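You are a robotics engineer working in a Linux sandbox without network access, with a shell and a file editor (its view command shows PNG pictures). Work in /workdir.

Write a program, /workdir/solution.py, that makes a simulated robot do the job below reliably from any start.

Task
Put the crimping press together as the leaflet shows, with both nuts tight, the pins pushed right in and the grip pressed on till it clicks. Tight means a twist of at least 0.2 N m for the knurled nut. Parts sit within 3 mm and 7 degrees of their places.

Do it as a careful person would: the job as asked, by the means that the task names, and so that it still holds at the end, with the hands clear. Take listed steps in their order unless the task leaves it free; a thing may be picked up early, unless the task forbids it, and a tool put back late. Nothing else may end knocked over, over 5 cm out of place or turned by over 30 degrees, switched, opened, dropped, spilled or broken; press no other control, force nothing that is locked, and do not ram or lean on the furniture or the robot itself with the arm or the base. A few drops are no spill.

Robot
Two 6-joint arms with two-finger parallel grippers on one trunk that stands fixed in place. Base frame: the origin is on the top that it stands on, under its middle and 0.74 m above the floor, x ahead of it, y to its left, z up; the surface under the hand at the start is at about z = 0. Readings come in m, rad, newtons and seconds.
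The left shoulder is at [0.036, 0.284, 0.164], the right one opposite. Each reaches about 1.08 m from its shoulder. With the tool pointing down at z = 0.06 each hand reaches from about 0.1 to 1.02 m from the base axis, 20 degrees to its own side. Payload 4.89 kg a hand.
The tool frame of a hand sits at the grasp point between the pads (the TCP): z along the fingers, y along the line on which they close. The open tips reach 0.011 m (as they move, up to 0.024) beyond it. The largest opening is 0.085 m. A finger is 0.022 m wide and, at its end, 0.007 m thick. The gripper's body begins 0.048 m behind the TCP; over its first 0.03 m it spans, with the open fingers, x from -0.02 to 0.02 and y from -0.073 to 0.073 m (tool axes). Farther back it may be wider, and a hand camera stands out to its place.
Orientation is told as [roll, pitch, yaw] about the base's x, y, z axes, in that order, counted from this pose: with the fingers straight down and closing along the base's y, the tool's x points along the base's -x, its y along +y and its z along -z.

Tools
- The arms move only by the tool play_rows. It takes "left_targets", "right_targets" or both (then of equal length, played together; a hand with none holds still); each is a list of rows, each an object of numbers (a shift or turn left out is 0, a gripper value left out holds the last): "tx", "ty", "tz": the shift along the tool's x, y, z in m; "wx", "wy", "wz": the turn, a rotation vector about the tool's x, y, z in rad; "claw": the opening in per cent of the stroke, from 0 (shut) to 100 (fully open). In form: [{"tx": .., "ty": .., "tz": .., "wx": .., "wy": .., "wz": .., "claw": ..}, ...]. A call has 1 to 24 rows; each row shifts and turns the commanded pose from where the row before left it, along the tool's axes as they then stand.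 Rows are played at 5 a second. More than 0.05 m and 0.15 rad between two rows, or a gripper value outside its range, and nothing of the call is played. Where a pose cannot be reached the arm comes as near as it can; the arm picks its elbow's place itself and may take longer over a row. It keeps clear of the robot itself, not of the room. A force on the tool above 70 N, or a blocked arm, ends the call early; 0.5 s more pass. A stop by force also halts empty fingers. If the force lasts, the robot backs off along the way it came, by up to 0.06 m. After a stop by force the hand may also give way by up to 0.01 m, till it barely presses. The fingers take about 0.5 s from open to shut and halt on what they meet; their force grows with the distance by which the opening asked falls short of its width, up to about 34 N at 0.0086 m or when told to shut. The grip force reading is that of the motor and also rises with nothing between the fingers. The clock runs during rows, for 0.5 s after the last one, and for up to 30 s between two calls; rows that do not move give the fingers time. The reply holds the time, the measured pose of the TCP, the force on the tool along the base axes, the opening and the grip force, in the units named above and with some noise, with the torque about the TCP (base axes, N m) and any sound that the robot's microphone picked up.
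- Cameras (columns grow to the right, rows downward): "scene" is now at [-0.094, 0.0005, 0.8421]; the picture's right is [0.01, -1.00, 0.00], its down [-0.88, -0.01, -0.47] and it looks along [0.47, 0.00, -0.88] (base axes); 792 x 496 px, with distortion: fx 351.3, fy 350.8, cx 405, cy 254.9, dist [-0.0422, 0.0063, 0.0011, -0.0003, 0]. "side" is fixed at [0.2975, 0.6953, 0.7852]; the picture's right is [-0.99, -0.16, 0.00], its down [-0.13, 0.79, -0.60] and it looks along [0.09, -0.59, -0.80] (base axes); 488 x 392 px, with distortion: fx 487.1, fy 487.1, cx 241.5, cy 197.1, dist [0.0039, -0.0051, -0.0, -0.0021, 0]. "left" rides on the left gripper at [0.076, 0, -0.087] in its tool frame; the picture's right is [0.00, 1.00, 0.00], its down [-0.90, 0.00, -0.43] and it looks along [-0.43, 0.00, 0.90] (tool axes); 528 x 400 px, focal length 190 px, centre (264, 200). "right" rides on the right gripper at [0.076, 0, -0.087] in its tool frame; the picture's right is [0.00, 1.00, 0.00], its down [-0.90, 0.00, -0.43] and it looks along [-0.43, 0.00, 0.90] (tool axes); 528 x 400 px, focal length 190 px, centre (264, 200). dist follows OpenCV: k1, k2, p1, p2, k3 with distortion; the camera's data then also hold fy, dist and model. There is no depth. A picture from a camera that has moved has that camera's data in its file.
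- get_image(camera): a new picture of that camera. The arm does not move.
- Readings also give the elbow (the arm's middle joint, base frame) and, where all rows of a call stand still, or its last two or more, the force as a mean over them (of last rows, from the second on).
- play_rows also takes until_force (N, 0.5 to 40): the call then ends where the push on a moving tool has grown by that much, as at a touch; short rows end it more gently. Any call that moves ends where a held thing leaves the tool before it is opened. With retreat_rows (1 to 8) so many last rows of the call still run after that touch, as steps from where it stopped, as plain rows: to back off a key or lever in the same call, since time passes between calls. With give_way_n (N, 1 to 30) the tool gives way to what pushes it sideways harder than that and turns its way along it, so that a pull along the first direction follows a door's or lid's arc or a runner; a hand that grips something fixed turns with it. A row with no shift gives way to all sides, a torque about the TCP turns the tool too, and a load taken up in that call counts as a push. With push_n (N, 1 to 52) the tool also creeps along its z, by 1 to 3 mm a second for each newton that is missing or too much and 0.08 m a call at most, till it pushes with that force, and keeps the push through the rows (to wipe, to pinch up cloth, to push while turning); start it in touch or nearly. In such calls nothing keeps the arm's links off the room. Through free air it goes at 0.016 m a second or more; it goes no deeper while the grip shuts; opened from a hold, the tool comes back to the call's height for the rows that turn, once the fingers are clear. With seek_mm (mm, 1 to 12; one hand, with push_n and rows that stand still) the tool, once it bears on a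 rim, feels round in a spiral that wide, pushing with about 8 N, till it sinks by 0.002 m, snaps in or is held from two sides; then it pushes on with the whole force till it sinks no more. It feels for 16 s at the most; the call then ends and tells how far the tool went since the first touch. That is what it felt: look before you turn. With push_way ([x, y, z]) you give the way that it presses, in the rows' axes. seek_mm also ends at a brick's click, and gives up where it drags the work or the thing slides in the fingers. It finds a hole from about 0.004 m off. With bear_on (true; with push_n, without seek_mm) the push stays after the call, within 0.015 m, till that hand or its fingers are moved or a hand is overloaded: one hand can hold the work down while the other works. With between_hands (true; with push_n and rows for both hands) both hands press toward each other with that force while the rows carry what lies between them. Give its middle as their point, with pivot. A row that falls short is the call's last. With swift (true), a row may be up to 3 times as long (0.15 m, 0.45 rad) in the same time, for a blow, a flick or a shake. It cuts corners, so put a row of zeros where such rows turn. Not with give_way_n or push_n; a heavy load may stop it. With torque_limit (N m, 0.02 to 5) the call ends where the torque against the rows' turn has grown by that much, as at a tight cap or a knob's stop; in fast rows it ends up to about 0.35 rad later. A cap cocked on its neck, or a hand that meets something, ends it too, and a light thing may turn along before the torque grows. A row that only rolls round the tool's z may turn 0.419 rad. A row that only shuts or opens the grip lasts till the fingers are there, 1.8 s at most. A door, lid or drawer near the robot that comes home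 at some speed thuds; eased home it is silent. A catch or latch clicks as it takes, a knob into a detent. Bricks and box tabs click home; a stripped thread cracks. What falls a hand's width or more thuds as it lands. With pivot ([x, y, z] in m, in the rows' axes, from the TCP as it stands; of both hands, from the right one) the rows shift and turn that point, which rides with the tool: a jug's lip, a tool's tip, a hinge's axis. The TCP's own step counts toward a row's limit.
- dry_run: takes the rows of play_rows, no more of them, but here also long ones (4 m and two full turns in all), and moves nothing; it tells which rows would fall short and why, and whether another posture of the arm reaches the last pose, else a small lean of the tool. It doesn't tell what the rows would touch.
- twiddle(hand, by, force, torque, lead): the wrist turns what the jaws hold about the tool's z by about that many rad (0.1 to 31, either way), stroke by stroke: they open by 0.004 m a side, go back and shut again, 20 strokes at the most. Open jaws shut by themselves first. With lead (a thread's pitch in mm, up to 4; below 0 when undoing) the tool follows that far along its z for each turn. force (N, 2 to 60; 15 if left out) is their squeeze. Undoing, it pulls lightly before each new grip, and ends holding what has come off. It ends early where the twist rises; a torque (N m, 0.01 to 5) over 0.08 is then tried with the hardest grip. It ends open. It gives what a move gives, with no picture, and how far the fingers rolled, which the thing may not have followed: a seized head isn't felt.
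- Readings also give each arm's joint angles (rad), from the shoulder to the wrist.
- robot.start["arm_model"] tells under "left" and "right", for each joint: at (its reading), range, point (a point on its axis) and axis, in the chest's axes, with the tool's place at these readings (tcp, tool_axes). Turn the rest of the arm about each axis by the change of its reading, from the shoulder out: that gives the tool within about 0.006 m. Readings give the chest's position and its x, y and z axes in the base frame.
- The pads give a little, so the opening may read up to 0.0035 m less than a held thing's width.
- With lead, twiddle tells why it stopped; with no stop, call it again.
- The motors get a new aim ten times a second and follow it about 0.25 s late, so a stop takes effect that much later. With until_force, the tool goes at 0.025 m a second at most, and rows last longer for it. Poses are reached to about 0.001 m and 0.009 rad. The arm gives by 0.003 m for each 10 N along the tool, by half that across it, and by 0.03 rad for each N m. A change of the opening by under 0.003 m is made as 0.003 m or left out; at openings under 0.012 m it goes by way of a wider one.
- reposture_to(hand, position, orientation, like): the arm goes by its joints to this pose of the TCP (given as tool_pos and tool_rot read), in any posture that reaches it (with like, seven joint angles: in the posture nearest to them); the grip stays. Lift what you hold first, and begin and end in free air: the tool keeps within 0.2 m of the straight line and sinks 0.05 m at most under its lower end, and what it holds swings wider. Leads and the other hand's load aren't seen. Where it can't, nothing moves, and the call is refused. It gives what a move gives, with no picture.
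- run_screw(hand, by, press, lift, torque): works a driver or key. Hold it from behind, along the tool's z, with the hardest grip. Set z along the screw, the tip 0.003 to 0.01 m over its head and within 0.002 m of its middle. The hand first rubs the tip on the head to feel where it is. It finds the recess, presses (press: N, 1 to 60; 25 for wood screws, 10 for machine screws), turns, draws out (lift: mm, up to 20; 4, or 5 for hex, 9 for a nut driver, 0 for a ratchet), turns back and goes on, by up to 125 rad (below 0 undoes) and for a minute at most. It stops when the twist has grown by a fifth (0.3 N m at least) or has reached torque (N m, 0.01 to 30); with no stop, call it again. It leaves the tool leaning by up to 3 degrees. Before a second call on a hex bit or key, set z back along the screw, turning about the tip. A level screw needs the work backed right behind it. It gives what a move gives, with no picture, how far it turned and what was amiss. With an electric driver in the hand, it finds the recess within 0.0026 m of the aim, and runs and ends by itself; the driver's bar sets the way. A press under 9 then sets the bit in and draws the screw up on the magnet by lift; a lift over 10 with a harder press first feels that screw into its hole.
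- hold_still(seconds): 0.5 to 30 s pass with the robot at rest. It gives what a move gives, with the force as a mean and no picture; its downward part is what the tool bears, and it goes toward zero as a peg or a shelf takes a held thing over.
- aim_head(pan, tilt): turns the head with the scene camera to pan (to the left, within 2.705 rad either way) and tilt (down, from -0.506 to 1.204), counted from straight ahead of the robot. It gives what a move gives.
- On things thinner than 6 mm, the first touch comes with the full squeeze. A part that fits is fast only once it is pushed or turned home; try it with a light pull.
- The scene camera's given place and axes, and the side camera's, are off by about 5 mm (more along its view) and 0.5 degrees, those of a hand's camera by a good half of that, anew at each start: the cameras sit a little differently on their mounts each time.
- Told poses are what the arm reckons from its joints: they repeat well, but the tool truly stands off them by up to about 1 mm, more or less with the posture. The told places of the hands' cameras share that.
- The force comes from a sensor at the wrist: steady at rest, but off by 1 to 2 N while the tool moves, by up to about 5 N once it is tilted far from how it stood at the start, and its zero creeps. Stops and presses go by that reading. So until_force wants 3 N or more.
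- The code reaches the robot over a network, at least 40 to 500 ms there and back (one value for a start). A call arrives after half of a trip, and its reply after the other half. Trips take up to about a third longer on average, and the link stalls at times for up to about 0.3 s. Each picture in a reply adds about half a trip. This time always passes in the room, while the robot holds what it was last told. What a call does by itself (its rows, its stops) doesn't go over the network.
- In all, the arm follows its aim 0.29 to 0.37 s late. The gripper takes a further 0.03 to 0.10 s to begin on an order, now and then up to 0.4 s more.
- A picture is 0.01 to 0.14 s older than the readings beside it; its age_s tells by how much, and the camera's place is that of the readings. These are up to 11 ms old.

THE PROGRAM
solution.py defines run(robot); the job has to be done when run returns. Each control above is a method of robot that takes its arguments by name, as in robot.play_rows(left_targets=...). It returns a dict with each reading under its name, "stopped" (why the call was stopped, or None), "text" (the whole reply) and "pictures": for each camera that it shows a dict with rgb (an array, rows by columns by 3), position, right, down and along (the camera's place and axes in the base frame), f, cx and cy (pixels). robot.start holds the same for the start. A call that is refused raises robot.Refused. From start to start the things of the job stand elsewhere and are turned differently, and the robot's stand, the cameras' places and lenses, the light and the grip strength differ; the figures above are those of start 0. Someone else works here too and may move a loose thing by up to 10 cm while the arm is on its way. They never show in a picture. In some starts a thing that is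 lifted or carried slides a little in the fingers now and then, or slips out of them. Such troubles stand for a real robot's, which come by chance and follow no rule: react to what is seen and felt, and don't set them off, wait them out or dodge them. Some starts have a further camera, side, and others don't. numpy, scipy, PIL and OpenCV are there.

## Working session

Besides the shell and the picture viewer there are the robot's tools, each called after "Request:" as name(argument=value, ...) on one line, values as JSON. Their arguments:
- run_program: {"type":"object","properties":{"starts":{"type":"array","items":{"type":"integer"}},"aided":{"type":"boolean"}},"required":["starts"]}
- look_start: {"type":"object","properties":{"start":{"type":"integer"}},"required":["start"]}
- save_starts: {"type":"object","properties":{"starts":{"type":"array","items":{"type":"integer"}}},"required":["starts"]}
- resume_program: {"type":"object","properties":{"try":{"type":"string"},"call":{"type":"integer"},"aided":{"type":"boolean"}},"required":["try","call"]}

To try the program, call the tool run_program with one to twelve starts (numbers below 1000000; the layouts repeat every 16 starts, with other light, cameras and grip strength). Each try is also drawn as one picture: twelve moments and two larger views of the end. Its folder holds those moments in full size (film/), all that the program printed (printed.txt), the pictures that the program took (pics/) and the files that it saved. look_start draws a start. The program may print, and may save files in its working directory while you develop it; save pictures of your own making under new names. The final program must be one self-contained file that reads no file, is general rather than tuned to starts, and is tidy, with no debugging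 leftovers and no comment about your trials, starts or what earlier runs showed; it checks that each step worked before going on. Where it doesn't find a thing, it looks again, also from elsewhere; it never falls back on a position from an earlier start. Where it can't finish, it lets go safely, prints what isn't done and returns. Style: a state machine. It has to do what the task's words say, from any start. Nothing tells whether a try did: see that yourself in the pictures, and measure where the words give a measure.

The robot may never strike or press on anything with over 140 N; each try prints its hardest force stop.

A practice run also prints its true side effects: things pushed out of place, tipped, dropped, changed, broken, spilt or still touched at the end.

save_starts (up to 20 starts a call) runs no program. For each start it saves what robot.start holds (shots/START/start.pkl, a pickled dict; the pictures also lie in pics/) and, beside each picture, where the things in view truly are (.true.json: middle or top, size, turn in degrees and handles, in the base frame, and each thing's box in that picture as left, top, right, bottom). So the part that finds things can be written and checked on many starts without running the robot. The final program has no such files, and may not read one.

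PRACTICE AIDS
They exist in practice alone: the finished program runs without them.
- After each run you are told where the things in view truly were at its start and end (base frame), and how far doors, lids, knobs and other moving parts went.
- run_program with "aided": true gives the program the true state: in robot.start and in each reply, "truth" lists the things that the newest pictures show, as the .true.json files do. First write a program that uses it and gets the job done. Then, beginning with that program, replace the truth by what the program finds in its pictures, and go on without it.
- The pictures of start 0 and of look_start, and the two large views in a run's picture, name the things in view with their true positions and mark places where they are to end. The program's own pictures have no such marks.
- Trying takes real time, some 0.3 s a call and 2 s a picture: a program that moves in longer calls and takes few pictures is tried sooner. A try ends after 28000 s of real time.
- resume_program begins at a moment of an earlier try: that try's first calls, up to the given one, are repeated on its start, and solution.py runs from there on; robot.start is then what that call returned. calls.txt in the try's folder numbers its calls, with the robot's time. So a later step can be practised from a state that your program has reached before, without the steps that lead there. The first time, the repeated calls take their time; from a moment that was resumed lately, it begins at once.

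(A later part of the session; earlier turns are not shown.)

```bash
cd /workdir && cat src/50_picture.py src/55_find.py; cat dev/lib.py; cat dev/ed.py
```

```text
# ---------------------------------------------------------------- pictures

def ramp(value, low, high):
    return np.clip((value - low) / (high - low), 0, 1)


def sample(image, pixels):
    """The image's values at an array of pixels."""
    flat = np.float32(pixels).reshape(-1, pixels.shape[-2], 2)
    return cv2.remap(image, flat, None, cv2.INTER_LINEAR).reshape(pixels.shape[:-1] + image.shape[2:])


def colour_cues(rgb):
    """For each colour of the kit, a map from 0 to 1 of where the picture has it."""
    r, g, b = cv2.split(np.log(cv2.GaussianBlur(np.float32(rgb), (0, 0), 0.7) + 6))
    light = (r + 2 * g + b) / 4
    around = cv2.morphologyEx(cv2.resize(light, None, fx=0.25, fy=0.25, interpolation=cv2.INTER_AREA),
                              cv2.MORPH_CLOSE, np.ones((15, 15), np.uint8))
    shade = cv2.resize(around, light.shape[::-1]) - light
    red = ramp(r - g - 0.25 * np.maximum(g - b - 0.4, 0), 0.28, 0.42)
    green = ramp(g - r, 0.22, 0.4) * ramp(g - b, 0, 0.08)
    brass = ramp(g - b, 0.56, 0.76) * (1 - red)
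    plain = (1 - red) * (1 - green) * (1 - brass)
    return {'red': red, 'green': green, 'brass': brass, 'dark': plain * ramp(shade, 0.4, 0.85),
            'grey': plain * ramp(r - b, 0.36, 0.2)}


def in_sight(points, eye, bodies):
    """Which points lie behind none of the bodies."""
    ranges = np.linalg.norm(points - eye, axis=1)
    rays, shown = (points - eye) / ranges[:, None], np.ones(len(points), bool)
    for shape, T in bodies:
        local_eye, local_rays = (eye - T[:3, 3]) @ T[:3, :3], rays @ T[:3, :3]
        offset = shape.middle - local_eye
        toward = local_rays @ offset
        along = np.clip(toward, 0, ranges)
        near = shown & (offset @ offset - 2 * along * toward + along ** 2 < (shape.radius + 1) ** 2)
        if near.any():
            shown[near] = ~shape.hides(local_eye + (ranges[near, None] - 2.5) * local_rays[near], local_eye, 0.5)
    return shown


class Estimate:
    """A pose that fits may change, with the spread that it is known to beforehand.

    Changes are counted as shift and turn along the axes, and about the origin, of the frame `about`.
    """

    def __init__(self, T, spread=None, about=None):
        self.pose, self.spread = T, spread
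        self.about = T if about is None else about
        self.moved = np.zeros(6)

    def change(self, step):
        new = self.about @ pose(step[:3]) @ turn(step[3:])
        self.pose, self.about = new @ inverse(self.about) @ self.pose, pose(new[:3, 3], self.about[:3, :3])
        self.moved += step


class Picture:
    """A picture from a hand's camera, with the hand as it stood."""

    def __init__(self, shot, tool, mount, opening):
        self.rgb, self.tool, self.mount, self.opening = shot['rgb'], tool, mount, opening
        self.f, self.middle = shot['f'], np.array([shot['cx'], shot['cy']]) - 0.5
        self.size = np.array(self.rgb.shape[1::-1])
        self.bodies = [(hand_shape(round(opening)), tool)]
        smooth = cv2.GaussianBlur(np.sqrt(self.rgb / np.float32(255)), (0, 0), 0.7)
        self.slopes = [cv2.Sobel(smooth, -1, *order) / 8 for order in ((1, 0), (0, 1))]

    @property
    def pose(self):
        return self.tool @ self.mount.pose

    @property
    def eye(self):
        return self.pose[:3, 3]

    def cues(self):
        cues = colour_cues(self.rgb)
        grey = cues.pop('grey') * cv2.erode(self.cover(self.wood), np.ones((5, 5), np.uint8))
        edges = np.tanh(np.sqrt(sum(slope ** 2 for slope in self.slopes).sum(2)) / 0.05)
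        return {**cues, 'dark': np.maximum(cues['dark'], 0.7 * grey), 'steel': np.maximum(grey, edges)}

    def past_hand(self):
        return 1 - self.cover(self.bodies)

    def project(self, local):
        """Pixels of points given in the camera's frame."""
        return self.middle + self.f * local[..., :2] / np.maximum(local[..., 2:], 1)

    def pixels(self, points):
        return self.project(apply(inverse(self.pose), points))

    def cover(self, bodies):
        """A mask of the pixels that the bodies cover."""
        mask = np.zeros(self.size[::-1], np.uint8)
        for shape, T in bodies:
            for corners in shape.pieces:
                local = apply(inverse(self.pose) @ T, corners)
                front, back = local[local[:, 2] > 10], local[local[:, 2] <= 10, None]
                if len(front):
                    cuts = front + (back - front) * (front[:, 2:] - 10) / (front[:, 2:] - back[..., 2:])
                    outline = self.project(np.vstack([front, cuts.reshape(-1, 3)]))
                    cv2.fillConvexPoly(mask, cv2.convexHull(np.int32(8 * outline)), 1, shift=3)
        return mask

    def shows(self, points, bodies):
        """Which points lie in the picture and behind neither the hand nor the bodies."""
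        inside = (abs(self.pixels(points) - self.size / 2) < self.size / 2 - 3).all(1)
        return inside & in_sight(points, self.pose[:3, 3], self.bodies + list(bodies))

    def steepness(self, pixels, normals):
        """How strongly the picture changes across the normals."""
        across = sum(sample(slope, pixels) * np.float32(normals[..., k, None]) for k, slope in enumerate(self.slopes))
        return np.sqrt(np.einsum('...k,...k', across, across))


class Sighting:
    """The edges that a shape should show in a picture, in the pose carrier @ estimate.pose @ offset.

    The bodies may hide it; with None, not even the hand does.
    """

    def __init__(self, picture, shape, estimate, bodies=(), carrier=np.eye(4), offset=np.eye(4), weight=1.0):
        self.picture, self.shape, self.estimate = picture, shape, estimate
        self.bodies, self.carrier, self.offset, self.weight = bodies, carrier, offset, weight

    @property
    def pose(self):
        return self.carrier @ self.estimate.pose @ self.offset

    def edges(self):
        """Edge points in the camera's frame, their pixels, outward normals and lengths there, and which are outline."""
        picture, T = self.picture, self.pose
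        seen = inverse(picture.pose) @ T
        points, tangents, lengths, outline = self.shape.contour(inverse(seen)[:3, 3])
        if self.bodies is not None and len(points):
            shown = picture.shows(apply(T, points), self.bodies)
            points, tangents, lengths, outline = (values[shown] for values in (points, tangents, lengths, outline))
        local = apply(seen, points)
        pixels = picture.project(local)
        along = picture.project(apply(seen, points + 0.01 * tangents)) - pixels
        stretch = np.linalg.norm(along, axis=1) + 1e-9
        normals = along[:, ::-1] * (-1, 1) / stretch[:, None]
        return local, pixels, normals, np.minimum(lengths * stretch / 0.01, 4), outline

    def support(self, shifts, colour=None, every=1):
        """For each shift of the shape, rough evidence for it in the picture."""
        local, _, normals, lengths, outline = (values[::every] for values in self.edges())
        if len(local) < 3:
            return np.zeros(len(shifts))
        picture = self.picture
        pixels = picture.project(local + (shifts @ (inverse(picture.pose) @ self.carrier)[:3, :3].T)[:, None])
        steep, aside = picture.steepness(pixels, normals), picture.steepness(pixels, normals[:, ::-1] * (-1, 1))
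        evidence = np.tanh((steep - 0.8 * aside) / (0.025 if colour == 'steel' else 0.04)) - 0.35
        if colour not in (None, 'steel'):
            inside, outside = (sample(picture.cues[colour], pixels + side * normals) for side in (-1.6, 1.6))
            evidence += 0.4 * outline * (inside - outside) + 0.2 * (inside - 0.7)
        return evidence @ lengths

    def nearest_edges(self, pixels, normals, reach):
        """Offsets along the normals to the picture's nearest edges, and how clear these are, from 0 to 1."""
        steps = np.linspace(-reach, reach, 13 if reach < 4 else 25)
        steep = self.picture.steepness(pixels[:, None] + steps[:, None] * normals[:, None], normals[:, None])
        before, here, after = steep[:, :-2], steep[:, 1:-1], steep[:, 2:]
        merit = np.where((here >= before) & (here > after), np.sqrt(here) * np.exp(-(steps[1:-1] / reach) ** 2), 0)
        peak = steps[1:-1][merit.argmax(1)]
        around = pixels + (peak + np.c_[[-0.7, 0, 0.7]])[..., None] * normals
        low, top, high = self.picture.steepness(around, normals)
        top_aside = self.picture.steepness(around[1], normals[:, ::-1] * (-1, 1))
        offsets = peak + 0.7 * np.clip(0.5 * (low - high) / np.minimum(low - 2 * top + high, -1e-9), -0.7, 0.7)
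        return offsets, (merit.max(1) > 0) * np.tanh(np.maximum(top - 0.7 * top_aside - 0.002, 0) / 0.018)

    def agreement(self, colour=None):
        """The evidence for the shape just where it is, from its edges and its colour; and the length of its edges."""
        _, pixels, normals, lengths, outline = self.edges()
        if len(pixels) < 3:
            return 0.0, 0.0
        offsets, clear = self.nearest_edges(pixels, normals, 2.5)
        evidence = (clear * np.exp(-(offsets / 1.1) ** 2) - np.where(outline, 0.35, 0.3)) @ lengths
        if colour not in (None, 'steel'):
            covered = self.picture.cover([(self.shape, self.pose)])
            x, y, w, h = cv2.boundingRect(covered)
            area = np.s_[y:y + h, x:x + w]
            filled = ((self.picture.cues[colour][area] - 0.35) * covered[area] * self.picture.past_hand[area]).sum()
            evidence += filled * distance(self.picture.pose, self.pose) / 1500
        return evidence, lengths.sum()

    def matches(self, reach):
        """Offsets to the picture's nearest edges, their weights, and how they answer to the estimate and the mount."""
        local, pixels, normals, lengths, _ = self.edges()
        if len(local) < 3:
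            return None
        picture = self.picture
        offsets, clear = self.nearest_edges(pixels, normals, reach)
        pull = np.c_[normals, -(normals * local[:, :2]).sum(1) / local[:, 2]] * (picture.f / local[:, 2:])
        answers = []
        for frame in (inverse(picture.pose) @ self.carrier @ self.estimate.about,
                      inverse(picture.mount.pose) @ picture.mount.about):
            answers.append(np.c_[pull @ frame[:3, :3], cross(local - frame[:3, 3], pull) @ frame[:3, :3]])
        return offsets, self.weight * lengths * clear ** 2 / 4, answers[0], -answers[1]


def adjust(sightings, estimates, reaches=(4, 3, 2, 2)):
    """Change the estimates so that the edges of the sightings meet those in the pictures."""
    stiffness = np.concatenate([np.array(e.spread, float) ** -2 for e in estimates])
    for reach in reaches:
        rows = [np.zeros((0, 2 + len(stiffness)))]
        for sighting in sightings:
            found = sighting.matches(reach)
            if found:
                offsets, weights, by_pose, by_mount = found
                rows.append(np.column_stack([offsets, weights] + [
                    by_pose * (e is sighting.estimate) + by_mount * (e is sighting.picture.mount) for e in estimates]))
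        offsets, weights, J = np.split(np.vstack(rows), (1, 2), axis=1)
        moved, step = np.concatenate([e.moved for e in estimates]), np.zeros(len(stiffness))
        for tolerance in np.array([1, 0.6, 0.4, 0.3, 0.25]) * reach:
            w = weights / (1 + ((offsets - J @ step[:, None]) / tolerance) ** 2) / 0.5 ** 2
            step = np.linalg.solve(J.T @ (J * w) + np.diag(stiffness), (J * w).T @ offsets[:, 0] - stiffness * moved)
        for estimate, part in zip(estimates, step.reshape(-1, 6)):
            estimate.change(part)


def lattice(step, *spans):
    """Shifts along x, y and z, each up to its span either way."""
    return np.stack(np.meshgrid(*[step * np.arange(-(s // step), s // step + 1) for s in spans]), -1).reshape(-1, 3)


def agreement(sightings, colour=None):
    """The summed evidence of the sightings, and its share of the length of their edges."""
    evidence, length = np.sum([s.agreement(colour) for s in sightings] + [(0, 30)], 0)
    return evidence, evidence / length


# ---------------------------------------------------------------- finding the kit and its parts

CELL = 3.0
PLAN = np.stack(np.mgrid[-60:750:CELL, -660:660:CELL, :1], -1)[:, :, 0]


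def bar_peaks(plan, length, width, yaws, count):
    """The places where a bar of that size fits a plan view best: (share of it filled, pose) pairs."""
    half = int(np.hypot(length, width) / 2 / CELL) + 5
    around = CELL * np.stack(np.mgrid[-half:half + 1, -half:half + 1, :1], -1)[:, :, 0]
    scores = []
    for yaw in yaws:
        x, y, _ = np.moveaxis(apply(turn(-yaw * Z), around), 2, 0)
        outside = np.maximum(abs(x) - length / 2, abs(y) - width / 2)
        inner, rim = outside < 0, (outside > 4) & (outside < 14)
        scores.append(cv2.filter2D(np.float32(plan), -1, inner / inner.sum() - 0.7 * rim / rim.sum(),
                                   borderType=cv2.BORDER_CONSTANT))
    best, peaks = np.max(scores, 0), []
    for _ in range(count):
        i, j = np.unravel_index(best.argmax(), best.shape)
        peaks.append((best[i, j], pose(PLAN[i, j]) @ turn(yaws[np.argmax([s[i, j] for s in scores])] * Z)))
        cv2.circle(best, (int(j), int(i)), int(max(18, length / 3) / CELL), -1, -1)
    return peaks


def find_base(shot):
    """The press frame, to about a centimetre, from the green of the base in the head camera's picture; or None."""
    local = (PLAN + BASE_TOP * Z - 1000 * shot['position']) @ np.stack([shot['right'], shot['down'], shot['along']], 1)
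    lens = np.array([[shot['f'], 0, shot['cx']], [0, shot.get('fy', shot['f']), shot['cy']], [0, 0, 1]])
    pixels = cv2.projectPoints(local.reshape(-1, 3), np.zeros(3), np.zeros(3), lens, shot.get('dist'))[0]
    green = sample(colour_cues(shot['rgb'])['green'], pixels.reshape(*PLAN.shape[:2], 2)) * (local[..., 2] > 0)
    share, T = bar_peaks(green, 104, 200, np.arange(-60, 61, 2) * DEG, 1)[0]
    return T @ shift(x=10) if share > 0.4 else None


def calibrate(frame, pictures):
    """Fit the press frame and the cameras' mounts to the base, the board and each hand's own finger pads."""
    mounts, pads = list({id(p.mount): p.mount for p in pictures}.values()), []
    for mount in mounts:
        own = [p for p in pictures if p.mount is mount]
        fingers, shifts = Shape([pad(own[0].opening, s) for s in SIDES]), lattice(1.5, 9, 9, 12)
        pads += [Sighting(p, fingers, Estimate(np.eye(4)), None, p.tool) for p in own]
        offset = shifts[sum(s.support(shifts, every=4) for s in pads[-len(own):]).argmax()]
        mount.change(np.r_[-offset @ mount.about[:3, :3], 0, 0, 0])
    guesses, shifts = [frame @ turn(yaw * DEG * Z) for yaw in (-2, 0, 2)], lattice(2.5, 26, 26, 0)
    scores = np.array([sum(Sighting(p, BASE, Estimate(T)).support(shifts, every=7) for p in pictures) for T in guesses])
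    k, j = np.unravel_index(scores.argmax(), scores.shape)
< truncated lines 287-323 >
... self.pictures = world, pictures
        for picture in pictures:
            picture.wood = [(BOARD, world.frame)]

    def views_of(self, centre, skip, count=4):
        """The nearest pictures that show a place, each with the bodies that may stand in the way."""
        bodies = self.world.bodies([TABLE, BOARD, *skip])
        around, views = centre + lattice(8, 8, 8, 0), []
        for p in sorted(self.pictures, key=lambda p: np.linalg.norm(p.pose[:3, 3] - centre)):
            if len(views) < count and p.shows(around, bodies).mean() > 0.5:
                views.append(p)
        return views, bodies

    def spots(self, kind, count):
        """Where the pictures agree on something of that kind's colour and size that is not yet accounted for."""
        low, high = kind.shape.corners.min(0), kind.shape.corners.max(0)
        length = (high - low).max()
        ground = self.world.ground(PLAN)
        heights = (8, 25, 46) if kind is PUNCH else (12,)
        votes, weights = np.zeros((2, len(heights)) + ground.shape)
        for p in self.pictures:
            known = p.cover(p.bodies + self.world.bodies([TABLE, BOARD, BASE]) + [(POSTS, self.world.frame)])
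            open_ = 1 - np.float32(cv2.dilate(known, np.ones((5, 5), np.uint8)))
            cue = p.cues[kind.colour] * (1 - p.cover([(BASE, self.world.frame)]) if kind.colour in ('green', 'steel') else 1)
            for k, height in enumerate(heights):
                local = apply(inverse(p.pose), PLAN + (ground + height)[..., None] * Z)
                pixels = p.project(local)
                weight = sample(open_, pixels) * (250 / np.linalg.norm(local, axis=2)) ** 3
                votes[k] += weight * sample(np.float32(cue), pixels)
                weights[k] += weight
        plans = votes / (weights + 0.12) * self.world.is_open(PLAN)
        if length > 100:
            return [T for share, T in bar_peaks(plans[0], length, 30 if kind.colour != 'steel' else 14,
                                                np.arange(0, 180, 3) * DEG, 2) if share > 0.1]
        return [T for share, T in bar_peaks(np.mean(plans, 0) + np.max(plans, 0), 22, 22, [0], count) if share > 0.2]

    def rest_poses(self, kind, spot, usual):
        """The usual, or the other, ways in which a part may lie over a spot: (pose, spread) pairs."""
        shape, centre = kind.shape, spot[:3, 3]
        outward, gap = self.world.board_edge(centre)
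        found = []
        for k, (down, period) in enumerate(kind.downs):
            level = swing(down, -Z)
            if shape.radius > 60:
                long_axis = heading(level[:3, :3] @ Y)
                yaws = heading(spot[:3, 0]) - long_axis + np.add.outer(np.arange(0, period, np.pi), [-0.04, 0, 0.04]).ravel()
            else:
                yaws = np.arange(0, period, 18 * DEG) if period else [0.0]
            leans = (0, 18, 36) if gap < 18 and k == 0 and shape.radius < 30 else (0,)
            for yaw, lean in itertools.product(yaws, [lean for lean in leans if usual == (k + lean == 0)]):
                T = pose(centre) @ turn(cross(Z, outward) * lean * DEG) @ turn(yaw * Z) @ level @ pose(-shape.middle)
                if lean or gap > 18:
                    found.append((self.world.dropped(shape, T), FREE if lean else FLAT))
                else:
                    found += [(shift(z=z - apply(T, shape.corners)[:, 2].min()) @ T, FLAT) for z in (0, BOARD_TOP)]
        return found

    def refine(self, kind, T, spread, views, bodies):
        estimate = Estimate(T, spread, pose(apply(T, kind.shape.middle)))
        sightings = [Sighting(p, kind.shape, estimate, bodies) for p in views]
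        adjust(sightings, [estimate], (3, 2) if spread is FLAT else (5, 3, 3, 2))
        evidence, share = agreement(sightings, kind.colour)
        trust = (1 - 0.1 * (spread is FREE)) * (1 - 0.1 * np.clip(abs(self.world.gap_to_rest(kind, estimate.pose)) - 1.5, 0, 6))
        return Guess(evidence * trust, share * trust, kind, estimate.pose, spread is FLAT)

    def identify(self, kind, guesses, views, span, tries=3):
        """The best pose for a kind among guesses that lie close together."""
        shifts, ranked = lattice(max(2, span / 6), span, span, 0), []
        for T, spread in guesses:
            support = sum(Sighting(p, kind.shape, Estimate(T), None).support(shifts, kind.colour, 3) for p in views[0][:3])
            ranked.append((-support.max(), len(ranked), pose(shifts[support.argmax()]) @ T, spread))
        return strongest(self.refine(kind, T, spread, *views) for _, _, T, spread in sorted(ranked)[:tries])

    def examine(self, kinds, spot, skip=()):
        """For each kind, its best pose at a spot.  Other ways to lie are tried where the usual one fits badly."""
        centre = spot[:3, 3] * (1, 1, 0)
        views = self.views_of(centre + (self.world.ground(centre) + 14) * Z, skip)
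        if not views[0]:
            return []
        found = {}
        for usual in (True, False):
            for kind in kinds:
                guess = self.identify(kind, self.rest_poses(kind, spot, usual), views, kind.leeway, 2 if usual else 4)
                found[kind] = strongest([guess, found.get(kind, guess)])
            best = strongest(found.values())
            found[best.kind] = strongest([best, self.refine(best.kind, best.pose, FREE, *views)])
            if best.share > 0.55 and found[best.kind] is best:
                break
        return list(found.values())

    def at_home(self, kind, skip=()):
        """The best pose for a part in its holder, where it may also have tipped."""
        homes = [self.world.frame @ home for home in kind.homes]
        views = (self.views_of(apply(homes[0], kind.shape.middle) + 10 * Z, [HOLDERS, *skip])[0],
                 self.world.bodies([TABLE, BOARD, *skip]))
        return strongest(self.refine(kind, home, FREE if k else FLAT, *views) for k, home in enumerate(homes))

    def search(self, kinds):
        """Add the parts of these kinds that the world lacks and that the pictures show."""
        world = self.world
        for kind in [k for k in kinds if k.homes and world.lacks(k)]:
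            guess = self.at_home(kind)
            if guess.share > world.least_share(kind, guess.pose):
                world.things.append(Thing(kind, guess.pose, guess.flat))
        for group in SEARCH_ORDER:
            wanted = [k for k in group if k in kinds and world.lacks(k)]
            if not wanted:
                continue
            places = []
            for spot in self.spots(wanted[0], sum(map(world.lacks, wanted)) + (6 if PUNCH in wanted else 2)):
                if not any(is_within(spot[:3, 3], g) for place in places for g in place if g.share > 0.45):
                    places.append(self.examine(wanted, spot))
                if sum(strongest(place).share > 0.45 for place in places if place) >= sum(map(world.lacks, wanted)):
                    break
            self.assign(wanted, [place for place in places if place])

    def assign(self, kinds, places):
        """Give each lacking part the place that makes the best whole."""
        world, apart = self.world, []
        for place in sorted(places, key=lambda place: -strongest(place).evidence):
            if not any(overlap(strongest(place), strongest(other)) for other in apart):
                apart.append(place)
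        slots = [k for k, kind in enumerate(kinds) for _ in range(world.lacks(kind))]
        worth = np.array([[max(place[k].share, 0) * (place[k].evidence / max(strongest(place).evidence, 1)) for k in slots]
                          for place in apart]).reshape(-1, len(slots))
        for i, j in zip(*linear_sum_assignment(worth, maximize=True)):
            guess = apart[i][slots[j]]
            if guess.share > world.least_share(guess.kind, guess.pose) and not any(overlap(guess, thing) for thing in world.things):
                world.things.append(Thing(guess.kind, guess.pose, guess.flat))
import glob,pickle,sys,os,time,json
for _f in sorted(glob.glob('/workdir/src/*.py')): exec(compile(open(_f).read(),_f,'exec'))
sys.path.insert(0,'/workdir/tmp')
from vw import tile
def start(s): return pickle.load(open(f'/workdir/shots/{s}/start.pkl','rb'))
def survey(s):
    d=pickle.load(open(glob.glob(f'/workdir/runs/00[56]_start{s}/survey.pkl')[0],'rb'))
    mounts={k:Estimate(CAMERA,(3,3,3,.006,.006,.006)) for k in('left','right')}
    pics=[Picture(v['shot'],v['tool'],mounts[v['side']],v['opening']) for v in d['views']]
    for p,v in zip(pics,d['views']): p.name=v['side']+v['name']; p.shot=v['shot']; p.read=v['tool']
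    return d['frame'],pics,mounts
def truth(s):
    seen={}
    for f in glob.glob(f'/workdir/shots/{s}/pics/*.true.json'):
        for t in json.load(open(f))['things']: seen[(t['name'],tuple(t['centre']))]=t
    return [(n,np.array(c)*1000,t) for (n,c),t in sorted(seen.items())]
def show(p,centre,k=4,w=200,h=200,items=(),label='',img=None):
    c=p.pixels(np.array([centre],float))[0]
    M=np.array([[-k,0,k*c[0]+w/2],[0,-k,k*c[1]+h/2]])
    im=cv2.warpAffine(np.ascontiguousarray(p.rgb[:,:,::-1] if img is None else img),M,(w,h),flags=cv2.INTER_CUBIC); im=(255*(im/255.)**0.8).astype(np.uint8)
    for shape,T in items:
        u=Sighting(p,shape,Estimate(T),None).edges()[1]
        for a in u@M[:,:2].T+M[:,2]:
            if abs(a).max()<5000: cv2.circle(im,tuple(np.round(a*4).astype(int)),3,(255,0,255),-1,cv2.LINE_AA,2)
    cv2.putText(im,label,(3,12),0,0.42,(0,0,255),1)
    return im
np.set_printoptions(precision=2,suppress=True,linewidth=200)
def calibrated(s):
    F,pics,m=survey(s); f=f'/workdir/tmp/cal{s}.pkl'
    if not os.path.exists(f): G=calibrate(F,pics); pickle.dump((G,{k:v.pose for k,v in m.items()}),open(f,'wb'))
    G,mm=pickle.load(open(f,'rb'))
    for k in m: m[k].pose=mm[k]
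    return G,pics
def bestviews(pics,c,n,bodies=()):
    ok=[p for p in pics if p.shows(np.array([c],float),bodies)[0]]
    return sorted(ok,key=lambda p:np.linalg.norm(p.pose[:3,3]-c))[:n]
def closeup(name,side,s=2,d='runs/003_start2'):
    shot=pickle.load(open(f'/workdir/{d}/v_{name}.pkl','rb'))
    G,mm=pickle.load(open(f'/workdir/tmp/cal{s}.pkl','rb'))
    axes=Rotation.from_matrix(np.stack([shot['right'],shot['down'],shot['along']],1)).as_matrix()
    tool=pose(1000*shot['position'],axes)@inverse(CAMERA)@shift(-0.28,0.48,0)
    p=Picture(shot,tool,Estimate(mm[side]),85); p.wood=[(BOARD,G)]; p.name=name; return p
def found(s):
    K={k.name:k for k in KINDS}
    return [Thing(K[n],T) for n,T in pickle.load(open(f'/workdir/tmp/found{s}.pkl','rb'))[0]]
class FakeRobot:
    Refused=RuntimeError
    def __init__(s,i): s.start=start(i)
FEET=[np.array(v,float) for v in([60,420,0],[60,-420,0],[-15,0,0])]
def note(*a): print('   ',*a)
def off(A,B):
    D=inverse(A)@B
    return f'<{D[:3,3]} {(turn_of(D)*1000).round().astype(int)}>'
class Rec:
    """One recorded look: picture, world, held part."""
    def __init__(s,d,l):
        s.d,s.l,s.call,s.state,s.side,s.done=d,l,l['calls'],l['state'],l['side'],l['done']; s.i=['left','right'].index(s.side)
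        s.held=l['held'][s.i]; s.name=f"{os.path.basename(d)[:3]}s{d.split('start')[1]}c{s.call}"
    def world(s):
        w=World(s.l['frame'],FEET)
        for k,T,flat,fitted in s.l['things']: w.things.append(Thing(KINDS[k],T,flat)); w.things[-1].fitted=fitted
        return w
    def picture(s):
        f=s.l['file']
        shot=dict(rgb=cv2.imread(f+'.png')[:,:,::-1].copy(),**{k:s.l[k] for k in('f','cx','cy')}) if 'f' in s.l else None
        if shot is None:
            j=json.load(open(f+'.json')); shot=dict(rgb=cv2.imread(f+'.png')[:,:,::-1].copy(),f=j['f'],cx=j['cx'],cy=j['cy'])
        p=Picture(shot,s.l['tool'],Estimate(s.l['mounts'][s.i],(3,3,3,.006,.006,.006)),s.l['opening']); p.wood=[(BOARD,s.l['frame'])]; p.name=s.name
        return p
    def rig(s):
        import types
        rig=Rig(FakeRobot(8)); rig.world=s.world; rig.reading=dict(rig.reading)
        for a,T,o,h,m in zip(rig.arms,s.l['poses'],s.l['openings'],s.l['held'],s.l['mounts']):
            e=Rotation.from_matrix((T@inverse(hanging()))[:3,:3]).as_euler('xyz')
            rig.reading.update({a.side+'_tool_pos':T[:3,3]/1000,a.side+'_tool_rot':e,a.side+'_opening':o/1000}); a.aim=T; a.mount.pose=m
            if h: a.take(Thing(KINDS[h[0]],np.eye(4)),h[1])
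        return rig
    @property
    def arm(s): return s.rig.arms[s.i]
    @property
    def watch(s): return Watch(s.rig,Planner(s.rig))
def recs(pat,state=None):
    out=[]
    for d in sorted(glob.glob(f'/workdir/runs/{pat}' if 'start' in pat else f'/workdir/runs/{pat}*')):
        if not os.path.exists(d+'/dev.pkl'): continue
        ls=pickle.load(open(d+'/dev.pkl','rb'))['looks']
        fs=sorted((f[:-4] for f in glob.glob(d+'/pics/*.png') if f.endswith(('_left.png','_right.png'))),key=lambda f:int(os.path.basename(f).split('_')[0]))
        for l,f in zip(ls,fs[-len(ls):]):
            assert f.endswith(l['side']); l['file']=f
        out+=[Rec(d,l) for l in ls if state in(None,l['state'])]
    return out
def calls(pat): return pickle.load(open(glob.glob(f'/workdir/runs/{pat}')[0]+'/dev.pkl','rb'))['log']
class KinRobot(FakeRobot):
    """Follows rows exactly; no contacts.  hook(name,kw) may give a dict of overrides."""
    def __init__(s,i,width=0):
        super().__init__(i); s.r=dict(s.start); s.width=width; s.n=0; s.hook=lambda n,k:{}; s.time=0
        s.T={k:pose(1000*np.array(s.r[k+'_tool_pos']))@hanging(*s.r[k+'_tool_rot'][::-1]) for k in('left','right')}
        s.L={k:Linkage(s.r['arm_model'][k],1000*np.array(s.r['chest position'])) for k in s.T}
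    def put(s,k,T):
        s.T[k]=T; q=s.L[k].solve(T,False); j=list(s.r[k+'_joint angles']); last=j[-1]*s.L[k].spin_sign
        j[-1]=(last+wrap(q[5]-last))*s.L[k].spin_sign; assert abs(j[-1])<3.06,'joint 6'
        s.r.update({k+'_tool_pos':T[:3,3]/1000,k+'_tool_rot':Rotation.from_matrix((T@inverse(hanging()))[:3,:3]).as_euler('xyz'),k+'_joint angles':j})
    def play_rows(s,**kw):
        s.r=dict(s.r,text='',stopped=None); s.n+=1
        for k in s.T:
            rows=kw.get(k+'_targets',[]); assert len(rows)<=24; s.time+=len(rows)*0.2+0.5*bool(rows)
            for w in rows:
                d=np.array([w[a] for a in('tx','ty','tz')])*1000; v=np.array([w[a] for a in('wx','wy','wz')])
                assert np.linalg.norm(d)<=50 and (np.linalg.norm(v)<=0.15 or np.linalg.norm(v[:2])<1e-4 and abs(v[2])<0.419),w
                s.put(k,s.T[k]@pose(d)@turn(v))
                if 'claw' in w: s.r[k+'_opening']=max(w['claw']*STROKE/100,s.width)/1000
        s.r.update(s.hook('play_rows',kw)); return s.r
    def twiddle(s,**kw): return dict(s.r,text='torque asked')
def sub(p,*pairs):
    p='/workdir/src/'+p if not p.startswith('/') else p
    s=open(p).read()
    for a,b in pairs:
        assert s.count(a)==1,(p,a,s.count(a))
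        s=s.replace(a,b)
    open(p,'w').write(s)
```

```bash
cd /workdir && ls runs | tail -12; cut -c1-260 runs/016_start5/printed.txt | head -90
```

```text
014_start3
014_start6
014_start8
014_start9
015_start5
016_start5
017_start0
017_start15
017_start4
017_start6
017_start7
017_start8
  [245 463s] == knurled nut  right cost 4.2 hold 0.0 lean 10->10 short 0.0 [309. -97.  17.]
  [248 472s] refit 1 79 0.5 [-0.12 -0.26 -0.16] 0.0 True
  [251 477s] grip 26.0 25.8 <[-0.05  0.24 -0.25] [-5  4  5]> [-0.3  0.7  1.3] 34.9
  [254 485s] TRUE held [ 0.21 -0.09 -0.06] tilt 2 0.2
  [254 485s] frame 0.3 [ 0.24 -0.5  -0.02] [-0.43 -0.24  1.14]
  [254 485s] in hand 112 136 0.5 0.6 drift 0.7 <[ 1.29  0.05 -3.92] [ 4 69  0]>
  [256 488s] advance 20.0 left 19.71 <[-0.18 -0.27 -0.03] [-1  5 -2]> [-0.5 -0.3  0.8] [ 0.06 -0.11  0.02]
  [257 490s] advance 13.0 left 12.91 <[-0.04 -0.3  -0.01] [-1 -3 -2]> [-0.5 -0.2 -0.8] [0.04 0.06 0.01]
  [258 492s] advance 2.1 left 7.92 <[0.27 0.35 0.05] [ 1 -3 -2]> [-0.6  0.4  1.4] [-0.03 -0.05  0.04]
  [261 495s] frame 0.31 [ 0.14 -0.43 -0.03] [-0.23 -0.13  0.99]
  [261 495s] check [99.47  0.6   0.64] [93.04  0.54  6.57]
  [266 507s] stroke <[-0.42  0.75  0.87] [   0    0 2545]> 25.6 [-1.3  2.6  1.2] [ 0.03 -0.03  0.04] 2.904 None 
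  [269 516s] stroke <[-0.4   0.52  0.47] [  -3    1 2538]> 25.6 [-2.4  3.1  0.2] [ 0.08 -0.21  0.03] 2.897 None 
  [272 526s] stroke <[-0.03  0.28  0.07] [  -3    4 2541]> 25.6 [-5.7  1.6  2.7] [ 0.08 -0.19  0.04] 2.901 None 
  [275 536s] stroke <[-0.35  0.44  0.77] [  -4    4 2545]> 25.2 [-1.1  2.9 -0.4] [ 0.01 -0.02  0.05] 2.904 None 
  [278 546s] stroke <[-0.22  0.4   0.47] [  -6    5 2537]> 25.2 [-1.3  2.7  1.1] [ 0.13 -0.1   0.05] 2.896 None 
  [281 555s] stroke <[0.02 0.19 0.67] [  -6    2 2541]> 25.2 [-1.2  3.4  0.7] [ 0.   -0.1   0.02] 2.901 None 
  [284 564s] stroke <[-0.83  0.27 -0.13] [-2  0 -7]> 25.2 [ 0.8 -0.3  0. ] [ 0.16  0.05 -0.18] 0.351 stopped in row 11 (right hand): the torque grew by the amount asked; the commanded pose is now the measured one 
  [286 643s] twiddle <[-0.09  0.59  2.97] [   5   -1 1829]> ['clock: 642.8', 'fingers rolled: 14.347', 'strokes: 9', 'stopped: the twist at the wrist rose to the torque asked for']
  [289 647s] frame 0.33 [ 0.23 -0.51 -0.03] [ 0.83  0.46 -1.95]
  [289 647s] check [94.41  0.56 -0.57] [89.95  0.53  0.18]
the knurled nut is in
  [289 647s] == knurled nut  right cost 1.6 hold 0.0 lean 0->0 short 0.0 [ 245. -170.   16.]
  [291 651s] refit 1 103 0.6 [ 0.49 -0.02 -0.25] 0.0 True
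  [294 656s] grip 25.6 25.8 <[-0.44  0.25 -0.3 ] [-2  0 -5]> [-0.3 -0.3  1.2] 34.8
  [297 662s] TRUE held [ 0.89  0.27 -0.54] tilt 1 0.2
  [297 662s] frame 0.31 [ 0.14 -0.1   0.09] [ 1.01  0.   -1.54]
  [297 662s] in hand 122 148 0.53 0.65 drift 0.7 <[ 0.8  -0.2  -2.23] [-16  55   2]>
  [299 666s] advance 20.0 left 20.1 <[ 0.77  0.43 -0.  ] [3 9 3]> [-0.7 -0.4  1.3] [ 0.04 -0.09  0.02]
  [300 668s] advance 13.0 left 13.0 <[-0.53  0.03  0.  ] [-1 -1  3]> [-0.9 -0.1  0.4] [ 0.   -0.1   0.02]
  [301 670s] advance 2.1 left 7.5 <[-0.23 -0.27  0.  ] [-1 -1  3]> [-1.3 -0.9  1.3] [ 0.1  -0.14  0.02]
  [304 673s] frame 0.33 [-0.31 -0.08 -0.15] [ 0.89  0.   -1.96]
  [304 673s] check [38.74  0.23 -0.31] [109.9    0.59   7.45]
  [309 686s] stroke <[-0.09  0.1   0.58] [   9   -2 2226]> 26.0 [-1.2 -0.2  1.2] [ 0.23 -0.01  0.04] 2.902 None 
  [312 695s] stroke <[0.01 0.   0.58] [   8   -4 2220]> 25.6 [-0.3 -0.2  0.6] [ 0.15 -0.02  0.05] 2.899 None 
  [315 704s] stroke <[0.21 0.   0.58] [   9   -2 2215]> 25.6 [-0.1 -0.5  1.2] [ 0.01 -0.05  0.04] 2.89 None 
  [318 714s] stroke <[ 0.01 -0.1   0.28] [   8   -3 2226]> 25.6 [-0.6 -1.6  1. ] [ 0.31 -0.02  0.05] 2.902 None 
  [321 724s] stroke <[ 0.11 -0.3   0.28] [   8   -4 2222]> 25.2 [-0.7  0.   3.3] [-0.01 -0.07  0.04] 2.899 None 
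  [324 733s] stroke <[0.01 0.   0.28] [   9   -2 2221]> 25.2 [-0.9 -0.4  3.6] [ 0.11 -0.02  0.03] 2.897 None 
  [327 741s] stroke <[-0.09 -0.1   0.08] [   4    4 -364]> 25.2 [-1.6  0.4  0.3] [-0.04 -0.17 -0.27] 0.312 stopped in row 11 (right hand): the torque grew by the amount asked; the commanded pose is now the measured one 
  [329 808s] twiddle <[ 0.01 -0.7   2.58] [   9    7 1927]> ['clock: 807.5', 'fingers rolled: 11.711', 'strokes: 8']
  [331 848s] twiddle <[ 0.2  -1.3   1.68] [   6    1 1449]> ['clock: 847.7', 'fingers rolled: 5.777', 'strokes: 4', 'stopped: the twist at the wrist rose to the torque asked for']
  [334 851s] frame 0.32 [-0.24 -0.03 -0.12] [ 1.1   0.01 -2.34]
  [334 851s] check [90.29  0.54 -0.42] [90.29  0.54 -0.42]
the knurled nut is in
  [334 851s] == cam lever  right cost 3.8 hold 0.0 lean 0->0 short 0.0 [ 436. -197.   45.]
  [336 856s] refit 1 72 0.25 [-0.19  4.03  0.07] 0.2 True
  [339 862s] grip 8.9 9 <[0.06 0.11 0.76] [ 1 -1  5]> [-1.9 -0.5  1.2] 34.2
  [342 868s] TRUE held [ 3.82  0.46 -1.14] tilt 70 20.0
  [342 868s] frame 0.3 [-0.42  0.21  0.15] [ 0.    0.25 -0.37]
  [342 868s] in hand 57 86 0.22 0.28 drift 15.7 <[ 0.12 -5.4  18.6 ] [169  10   2]>
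  [344 871s] advance 27 left 27.04 <[-0.25 -0.56  0.  ] [3 4 4]> [-0.9 -0.9  0.2] [ 0.1  -0.11  0.03]
  [345 873s] advance 20 left 19.94 <[-0.05  0.34 -0.  ] [ 1 -5 -5]> [-0.7  0.4 -0.5] [-0.09 -0.09  0.03]
  [346 874s] advance 4.0 left 4.34 <[-0.16  0.04  0.  ] [ 1 -7 -5]> [-0.5  0.7  1.4] [ 0.15 -0.05  0.02]
  [347 876s] advance -4.6 left 0.64 <[-0.56 -0.35  0.  ] [ 1 -5 -5]> [-0.7  0.8  1. ] [ 0.02 -0.11  0.02]
  [350 880s] frame 0.26 [0.06 0.4  0.2 ] [-0.01  1.5  -3.  ]
  [350 880s] check [118.51   0.4    0.1 ] [123.06   0.39   5.47]
the cam lever is in
  [350 880s] == pivot pin  right cost 3.5 hold 1.4 lean 0->0 short 0.0 [ 351. -141.   25.]
  [354 890s] refit 2 146 0.39 [-5.25 -0.01  2.56] 22.5 False
  [358 900s] grip 18.0 18 <[ 0.26  0.65 -0.14] [-3 -2 -2]> [-1.2 -0.8  0.5] 34.7
  [361 908s] TRUE held [-0.23  0.26  0.25] tilt 89 90.0
  [361 908s] frame 0.24 [ 0.23 -0.46  0.14] [-0.72 -0.02  1.1 ]
  [361 908s] in hand 112 118 0.52 0.56 drift 0.9 <[-1.25 -0.64 -1.64] [ -9 -23   8]>
  [363 914s] frame 0.34 [-0.12 -0.01  0.08] [-0.4  -2.25 -0.93]
  [363 914s] witness 126 132 0.39 0.41 <[-0.29 -0.63 -0.43] [-8  7  9]>
  [366 922s] advance 39 left 38.6 <[ 0.   -0.29 -0.  ] [-3  1  0]> [-0.6  0.3  1. ] [-0.06 -0.09  0.03]
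  [367 924s] advance 32 left 32.39 <[ 0.03  0.7  -0.2 ] [ 6 -3  0]> [-1.   0.6  1.1] [-0.1  -0.16  0.03]
  [368 926s] advance 4.0 left 11.29 <[-0.04  0.48  0.21] [ 6 -3  1]> [-0.2 -0.6  0.2] [ 0.05 -0.02  0.01]
  [369 927s] advance 4.0 left 4.29 <[ 0.05  0.29 -0.29] [ 6 -1  4]> [-1.7 -2.   1. ] [-0.08 -0.14 -0.03]
  [370 929s] advance -5.8 left 0.09 <[-0.02  0.29  0.1 ] [ 6 -1  2]> [-2.1 -0.5  1.2] [-0.06 -0.14 -0.01]
  [373 933s] frame 0.28 [ 0.29 -0.46  0.13] [ 1.03 -0.02 -2.34]
  [373 933s] check [61.47  0.49  0.59] [61.47  0.49  0.59]
the pivot pin is in
  [373 933s] == grip  right cost 4.7 hold 0.6 lean 8->10 short 0.0 [ 387. -230.   21.]
  [375 938s] refit 1 94 0.52 [-1.49 -1.51 -0.18] 1.6 True
  [378 944s] grip 18.0 18 <[-0.01 -0.35  0.37] [ 1 -1 -1]> [-0.3  0.4  1.3] 34.8
  [381 949s] frame 0.28 [-0.28  0.36  0.13] [ 0.01 -0.58  1.62]
  [381 949s] in hand 114 169 0.59 0.92 drift 1.8 <[-3.6   0.03 -4.1 ] [2 2 0]>
  [383 953s] advance 26 left 25.18 <[ 0.   -0.56  0.02] [-1 -5  2]> [-0.3 -0.7  1. ] [ 0.11 -0.06  0.03]
  [384 954s] advance 19 left 19.5 <[0.07 0.34 0.39] [-1 -5  2]> [-0.9 -0.4  0.4] [ 0.05 -0.14  0.04]
  [385 956s] advance 5.5 left 6.22 <[0.   0.52 0.02] [-1 -5  2]> [-1.  -0.8  0.9] [ 0.13 -0.13  0.04]
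  [386 958s] advance -3.9 left 3.51 <[-0.02  0.22 -0.11] [1 4 4]> [-0.4 -1.8  1.5] [ 0.01 -0.09  0.03]
  [389 961s] frame 0.24 [-0.13  0.1   0.02] [-0.    0.25 -1.1 ]
  [389 961s] check [107.23   0.57   1.34] [112.94   0.59   3.91]
  [392 969s] press <[ 0.78 -0.31 -1.01] [-5  4  0]> [-0.2 -3.5  1.5] stopped in row 18 (right hand): the force on the tool changed by as much as was asked; the commanded pose now lies on the row's line, as far along as the tool got heard: snap
  [395 972s] frame 0.16 [-0.34  0.4   0.14] [ 0.01 -0.25  0.74]
  [395 972s] check [0. 0. 0.] [ 0.  0. -3.]
  [399 980s] frame 0.16 [-0.34  0.4   0.14] [ 0.01 -0.25  0.74]
  [399 980s] frame 0.35 [0.14 0.27 0.13] [ 0.03  0.21 -0.48]
```

```bash
cd /workdir && ls runs/016_start5 runs/016_start5/film; python3 - <<'E'
import pickle
L=pickle.load(open('runs/016_start5/dev.pkl','rb'))['log']
for c in L:
    if c[0] in (283,284,285,286,287,327,328,329,330,331):
        print(c[0],c[1],c[2],round(c[5],1)); print('   ','\n    '.join(l for l in c[3].split('\n') if not l.startswith(('left','chest','head'))))
E
grep -l twiddle runs/*/printed.txt; tail -12 runs/016_start5/printed.txt | cut -c1-200
```

```text
runs/016_start5:
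calls.txt
dev.pkl
film
film.png
pics
printed.txt
solution.py

runs/016_start5/film:
00_462s.png
01_487s.png
02_513s.png
03_540s.png
04_643s.png
05_678s.png
06_714s.png
07_808s.png
08_851s.png
09_899s.png
10_946s.png
11_984s.png
283 play_rows {} 7.5
    clock: 560.8
    right_tool_pos: [0.3206, 0.1108, 0.1699]
    right_tool_rot: [-0.004, -0.002, -2.496]
    right_wrist_force: [-1.0, 0.0, 1.9]
    right_mean force: [-0.81, 0.08, 1.24]
    right_wrist_torque: [0.03, -0.06, -0.02]
    right_opening: 0.0256
    right_grasp_force: 34.7
    right_joint angles: [0.885, 0.281, 0.0, 1.71, 1.991, 1.567, -2.902]
    right_elbow: [0.1289, -0.3241, 0.572]
    right joints allow a turn about the tool's z of: [5.934, 0.0]
284 play_rows {'torque_limit': 0.15} 18.3
    clock: 563.5
    right_tool_pos: [0.3209, 0.1112, 0.169]
    right_tool_rot: [0.002, 0.0, 0.534]
    right_wrist_force: [0.8, -0.3, 0.0]
    right_wrist_torque: [0.16, 0.05, -0.18]
    right_opening: 0.0252
    right_grasp_force: 34.3
    right_joint angles: [0.885, 0.283, 0.0, 1.71, 1.995, 1.569, 0.351]
    right_elbow: [0.1299, -0.3241, 0.572]
    right joints allow a turn about the tool's z of: [2.618, -3.316]
    stopped in row 11 (right hand): the torque grew by the amount asked; the commanded pose is now the measured one
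285 play_rows {} 4.9
    clock: 564.9
    right_tool_pos: [0.3198, 0.1094, 0.1688]
    right_tool_rot: [0.002, 0.0, 0.588]
    right_wrist_force: [-0.9, -0.8, 0.1]
    right_wrist_torque: [0.09, -0.12, 0.02]
    right_opening: 0.0352
    right_grasp_force: 0.0
    right_joint angles: [0.885, 0.279, 0.0, 1.716, 1.995, 1.569, 0.297]
    right_elbow: [0.1288, -0.3252, 0.5731]
    right joints allow a turn about the tool's z of: [2.618, -3.316]
286 twiddle {'hand': 'right', 'by': 31.0, 'force': 20, 'torque': 0.4, 'lead': 1.25} 294.4
    clock: 642.8
    right_tool_pos: [0.3201, 0.1111, 0.1659]
    right_tool_rot: [-0.002, -0.004, -1.302]
    right_wrist_force: [-0.6, -0.4, 1.0]
    right_mean force: [-0.48, -0.56, 0.92]
    right_wrist_torque: [0.05, -0.07, 0.02]
    right_opening: 0.0384
    right_grasp_force: 0.0
    right_joint angles: [0.888, 0.288, 0.0, 1.714, 1.997, 1.573, 2.19]
    right_elbow: [0.1311, -0.3221, 0.5721]
    fingers rolled: 14.347
    strokes: 9
    stopped: the twist at the wrist rose to the torque asked for
287 play_rows {} 3.0
    clock: 644.6
    right_tool_pos: [0.32, 0.1111, 0.1657]
    right_tool_rot: [-0.004, 0.002, 0.531]
    right_wrist_force: [-0.6, 0.8, 0.3]
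    right_wrist_torque: [-0.12, -0.08, 0.02]
    right_opening: 0.0384
    right_grasp_force: 0.1
    right_joint angles: [0.888, 0.288, 0.0, 1.714, 1.997, 1.574, 0.358]
    right_elbow: [0.1311, -0.3221, 0.5721]
    right joints allow a turn about the tool's z of: [2.618, -3.316]
327 play_rows {'torque_limit': 0.15} 16.1
    clock: 741.3
    right_tool_pos: [0.3203, -0.0411, 0.169]
    right_tool_rot: [-0.003, 0.005, 0.361]
    right_wrist_force: [-1.6, 0.4, 0.3]
    right_wrist_torque: [-0.04, -0.17, -0.27]
    right_opening: 0.0252
    right_grasp_force: 35.1
    right_joint angles: [0.674, -0.019, 0.0, 2.059, 2.033, 1.573, 0.312]
    right_elbow: [0.049, -0.4201, 0.5891]
    right joints allow a turn about the tool's z of: [2.793, -3.316]
    stopped in row 11 (right hand): the torque grew by the amount asked; the commanded pose is now the measured one
328 play_rows {} 5.0
    clock: 742.7
    right_tool_pos: [0.3203, -0.0411, 0.169]
    right_tool_rot: [-0.003, 0.007, 0.391]
    right_wrist_force: [-0.3, 0.6, 0.5]
    right_wrist_torque: [-0.11, -0.04, 0.03]
    right_opening: 0.0352
    right_grasp_force: 0.1
    right_joint angles: [0.674, -0.019, 0.0, 2.059, 2.033, 1.573, 0.283]
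    right_elbow: [0.049, -0.4201, 0.5891]
    right joints allow a turn about the tool's z of: [2.618, -3.316]
329 twiddle {'hand': 'right', 'by': 31.0, 'force': 20, 'torque': 0.4, 'lead': 1.25} 250.4
    clock: 807.5
    right_tool_pos: [0.3202, -0.0417, 0.1665]
    right_tool_rot: [-0.009, -0.003, -1.93]
    right_wrist_force: [-0.6, 0.4, 1.0]
    right_mean force: [-1.16, 0.44, 1.17]
    right_wrist_torque: [-0.07, -0.08, 0.03]
    right_opening: 0.0384
    right_grasp_force: 0.1
    right_joint angles: [0.67, -0.017, 0.0, 2.065, 2.039, 1.566, 2.601]
    right_elbow: [0.0499, -0.4189, 0.589]
    fingers rolled: 11.711
    strokes: 8
330 play_rows {} 2.3
    clock: 808.8
    right_tool_pos: [0.32, -0.0408, 0.169]
    right_tool_rot: [-0.009, -0.003, -1.93]
    right_wrist_force: [-0.4, -0.4, 0.8]
    right_wrist_torque: [0.04, -0.04, 0.02]
    right_opening: 0.0352
    right_grasp_force: 0.1
    right_joint angles: [0.672, -0.019, 0.0, 2.059, 2.032, 1.566, 2.601]
    right_elbow: [0.0488, -0.4202, 0.5891]
    right joints allow a turn about the tool's z of: [0.349, -5.585]
331 twiddle {'hand': 'right', 'by': 31.0, 'force': 20, 'torque': 0.4, 'lead': 1.25} 152.4
    clock: 847.7
    right_tool_pos: [0.32, -0.0423, 0.1674]
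    right_tool_rot: [-0.005, -0.003, -1.452]
    right_wrist_force: [-0.2, 0.2, 0.8]
    right_mean force: [-0.11, 0.18, 0.99]
    right_wrist_torque: [-0.04, -0.02, 0.01]
    right_opening: 0.0384
    right_grasp_force: 0.2
    right_joint angles: [0.672, -0.021, 0.0, 2.065, 2.039, 1.571, 2.122]
    right_elbow: [0.0488, -0.4202, 0.5891]
    fingers rolled: 5.777
    strokes: 4
    stopped: the twist at the wrist rose to the torque asked for
runs/008_start5/printed.txt
runs/009_start5/printed.txt
runs/016_start5/printed.txt
  [389 961s] frame 0.24 [-0.13  0.1   0.02] [-0.    0.25 -1.1 ]
  [389 961s] check [107.23   0.57   1.34] [112.94   0.59   3.91]
  [392 969s] press <[ 0.78 -0.31 -1.01] [-5  4  0]> [-0.2 -3.5  1.5] stopped in row 18 (right hand): the force on the tool changed by as much as was asked; the commanded pose now lies on the row's lin
  [395 972s] frame 0.16 [-0.34  0.4   0.14] [ 0.01 -0.25  0.74]
  [395 972s] check [0. 0. 0.] [ 0.  0. -3.]
  [399 980s] frame 0.16 [-0.34  0.4   0.14] [ 0.01 -0.25  0.74]
  [399 980s] frame 0.35 [0.14 0.27 0.13] [ 0.03  0.21 -0.48]
  [399 980s] frame 0.3 [-0.3  -0.46  0.05] [ 0.83 -0.69 -1.25]
  [399 980s] check [209.96   0.62   0.75] [202.33   0.59   1.08]
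the grip is in
the press is assembled
clock 983.8 real 1646 cpu 30
```

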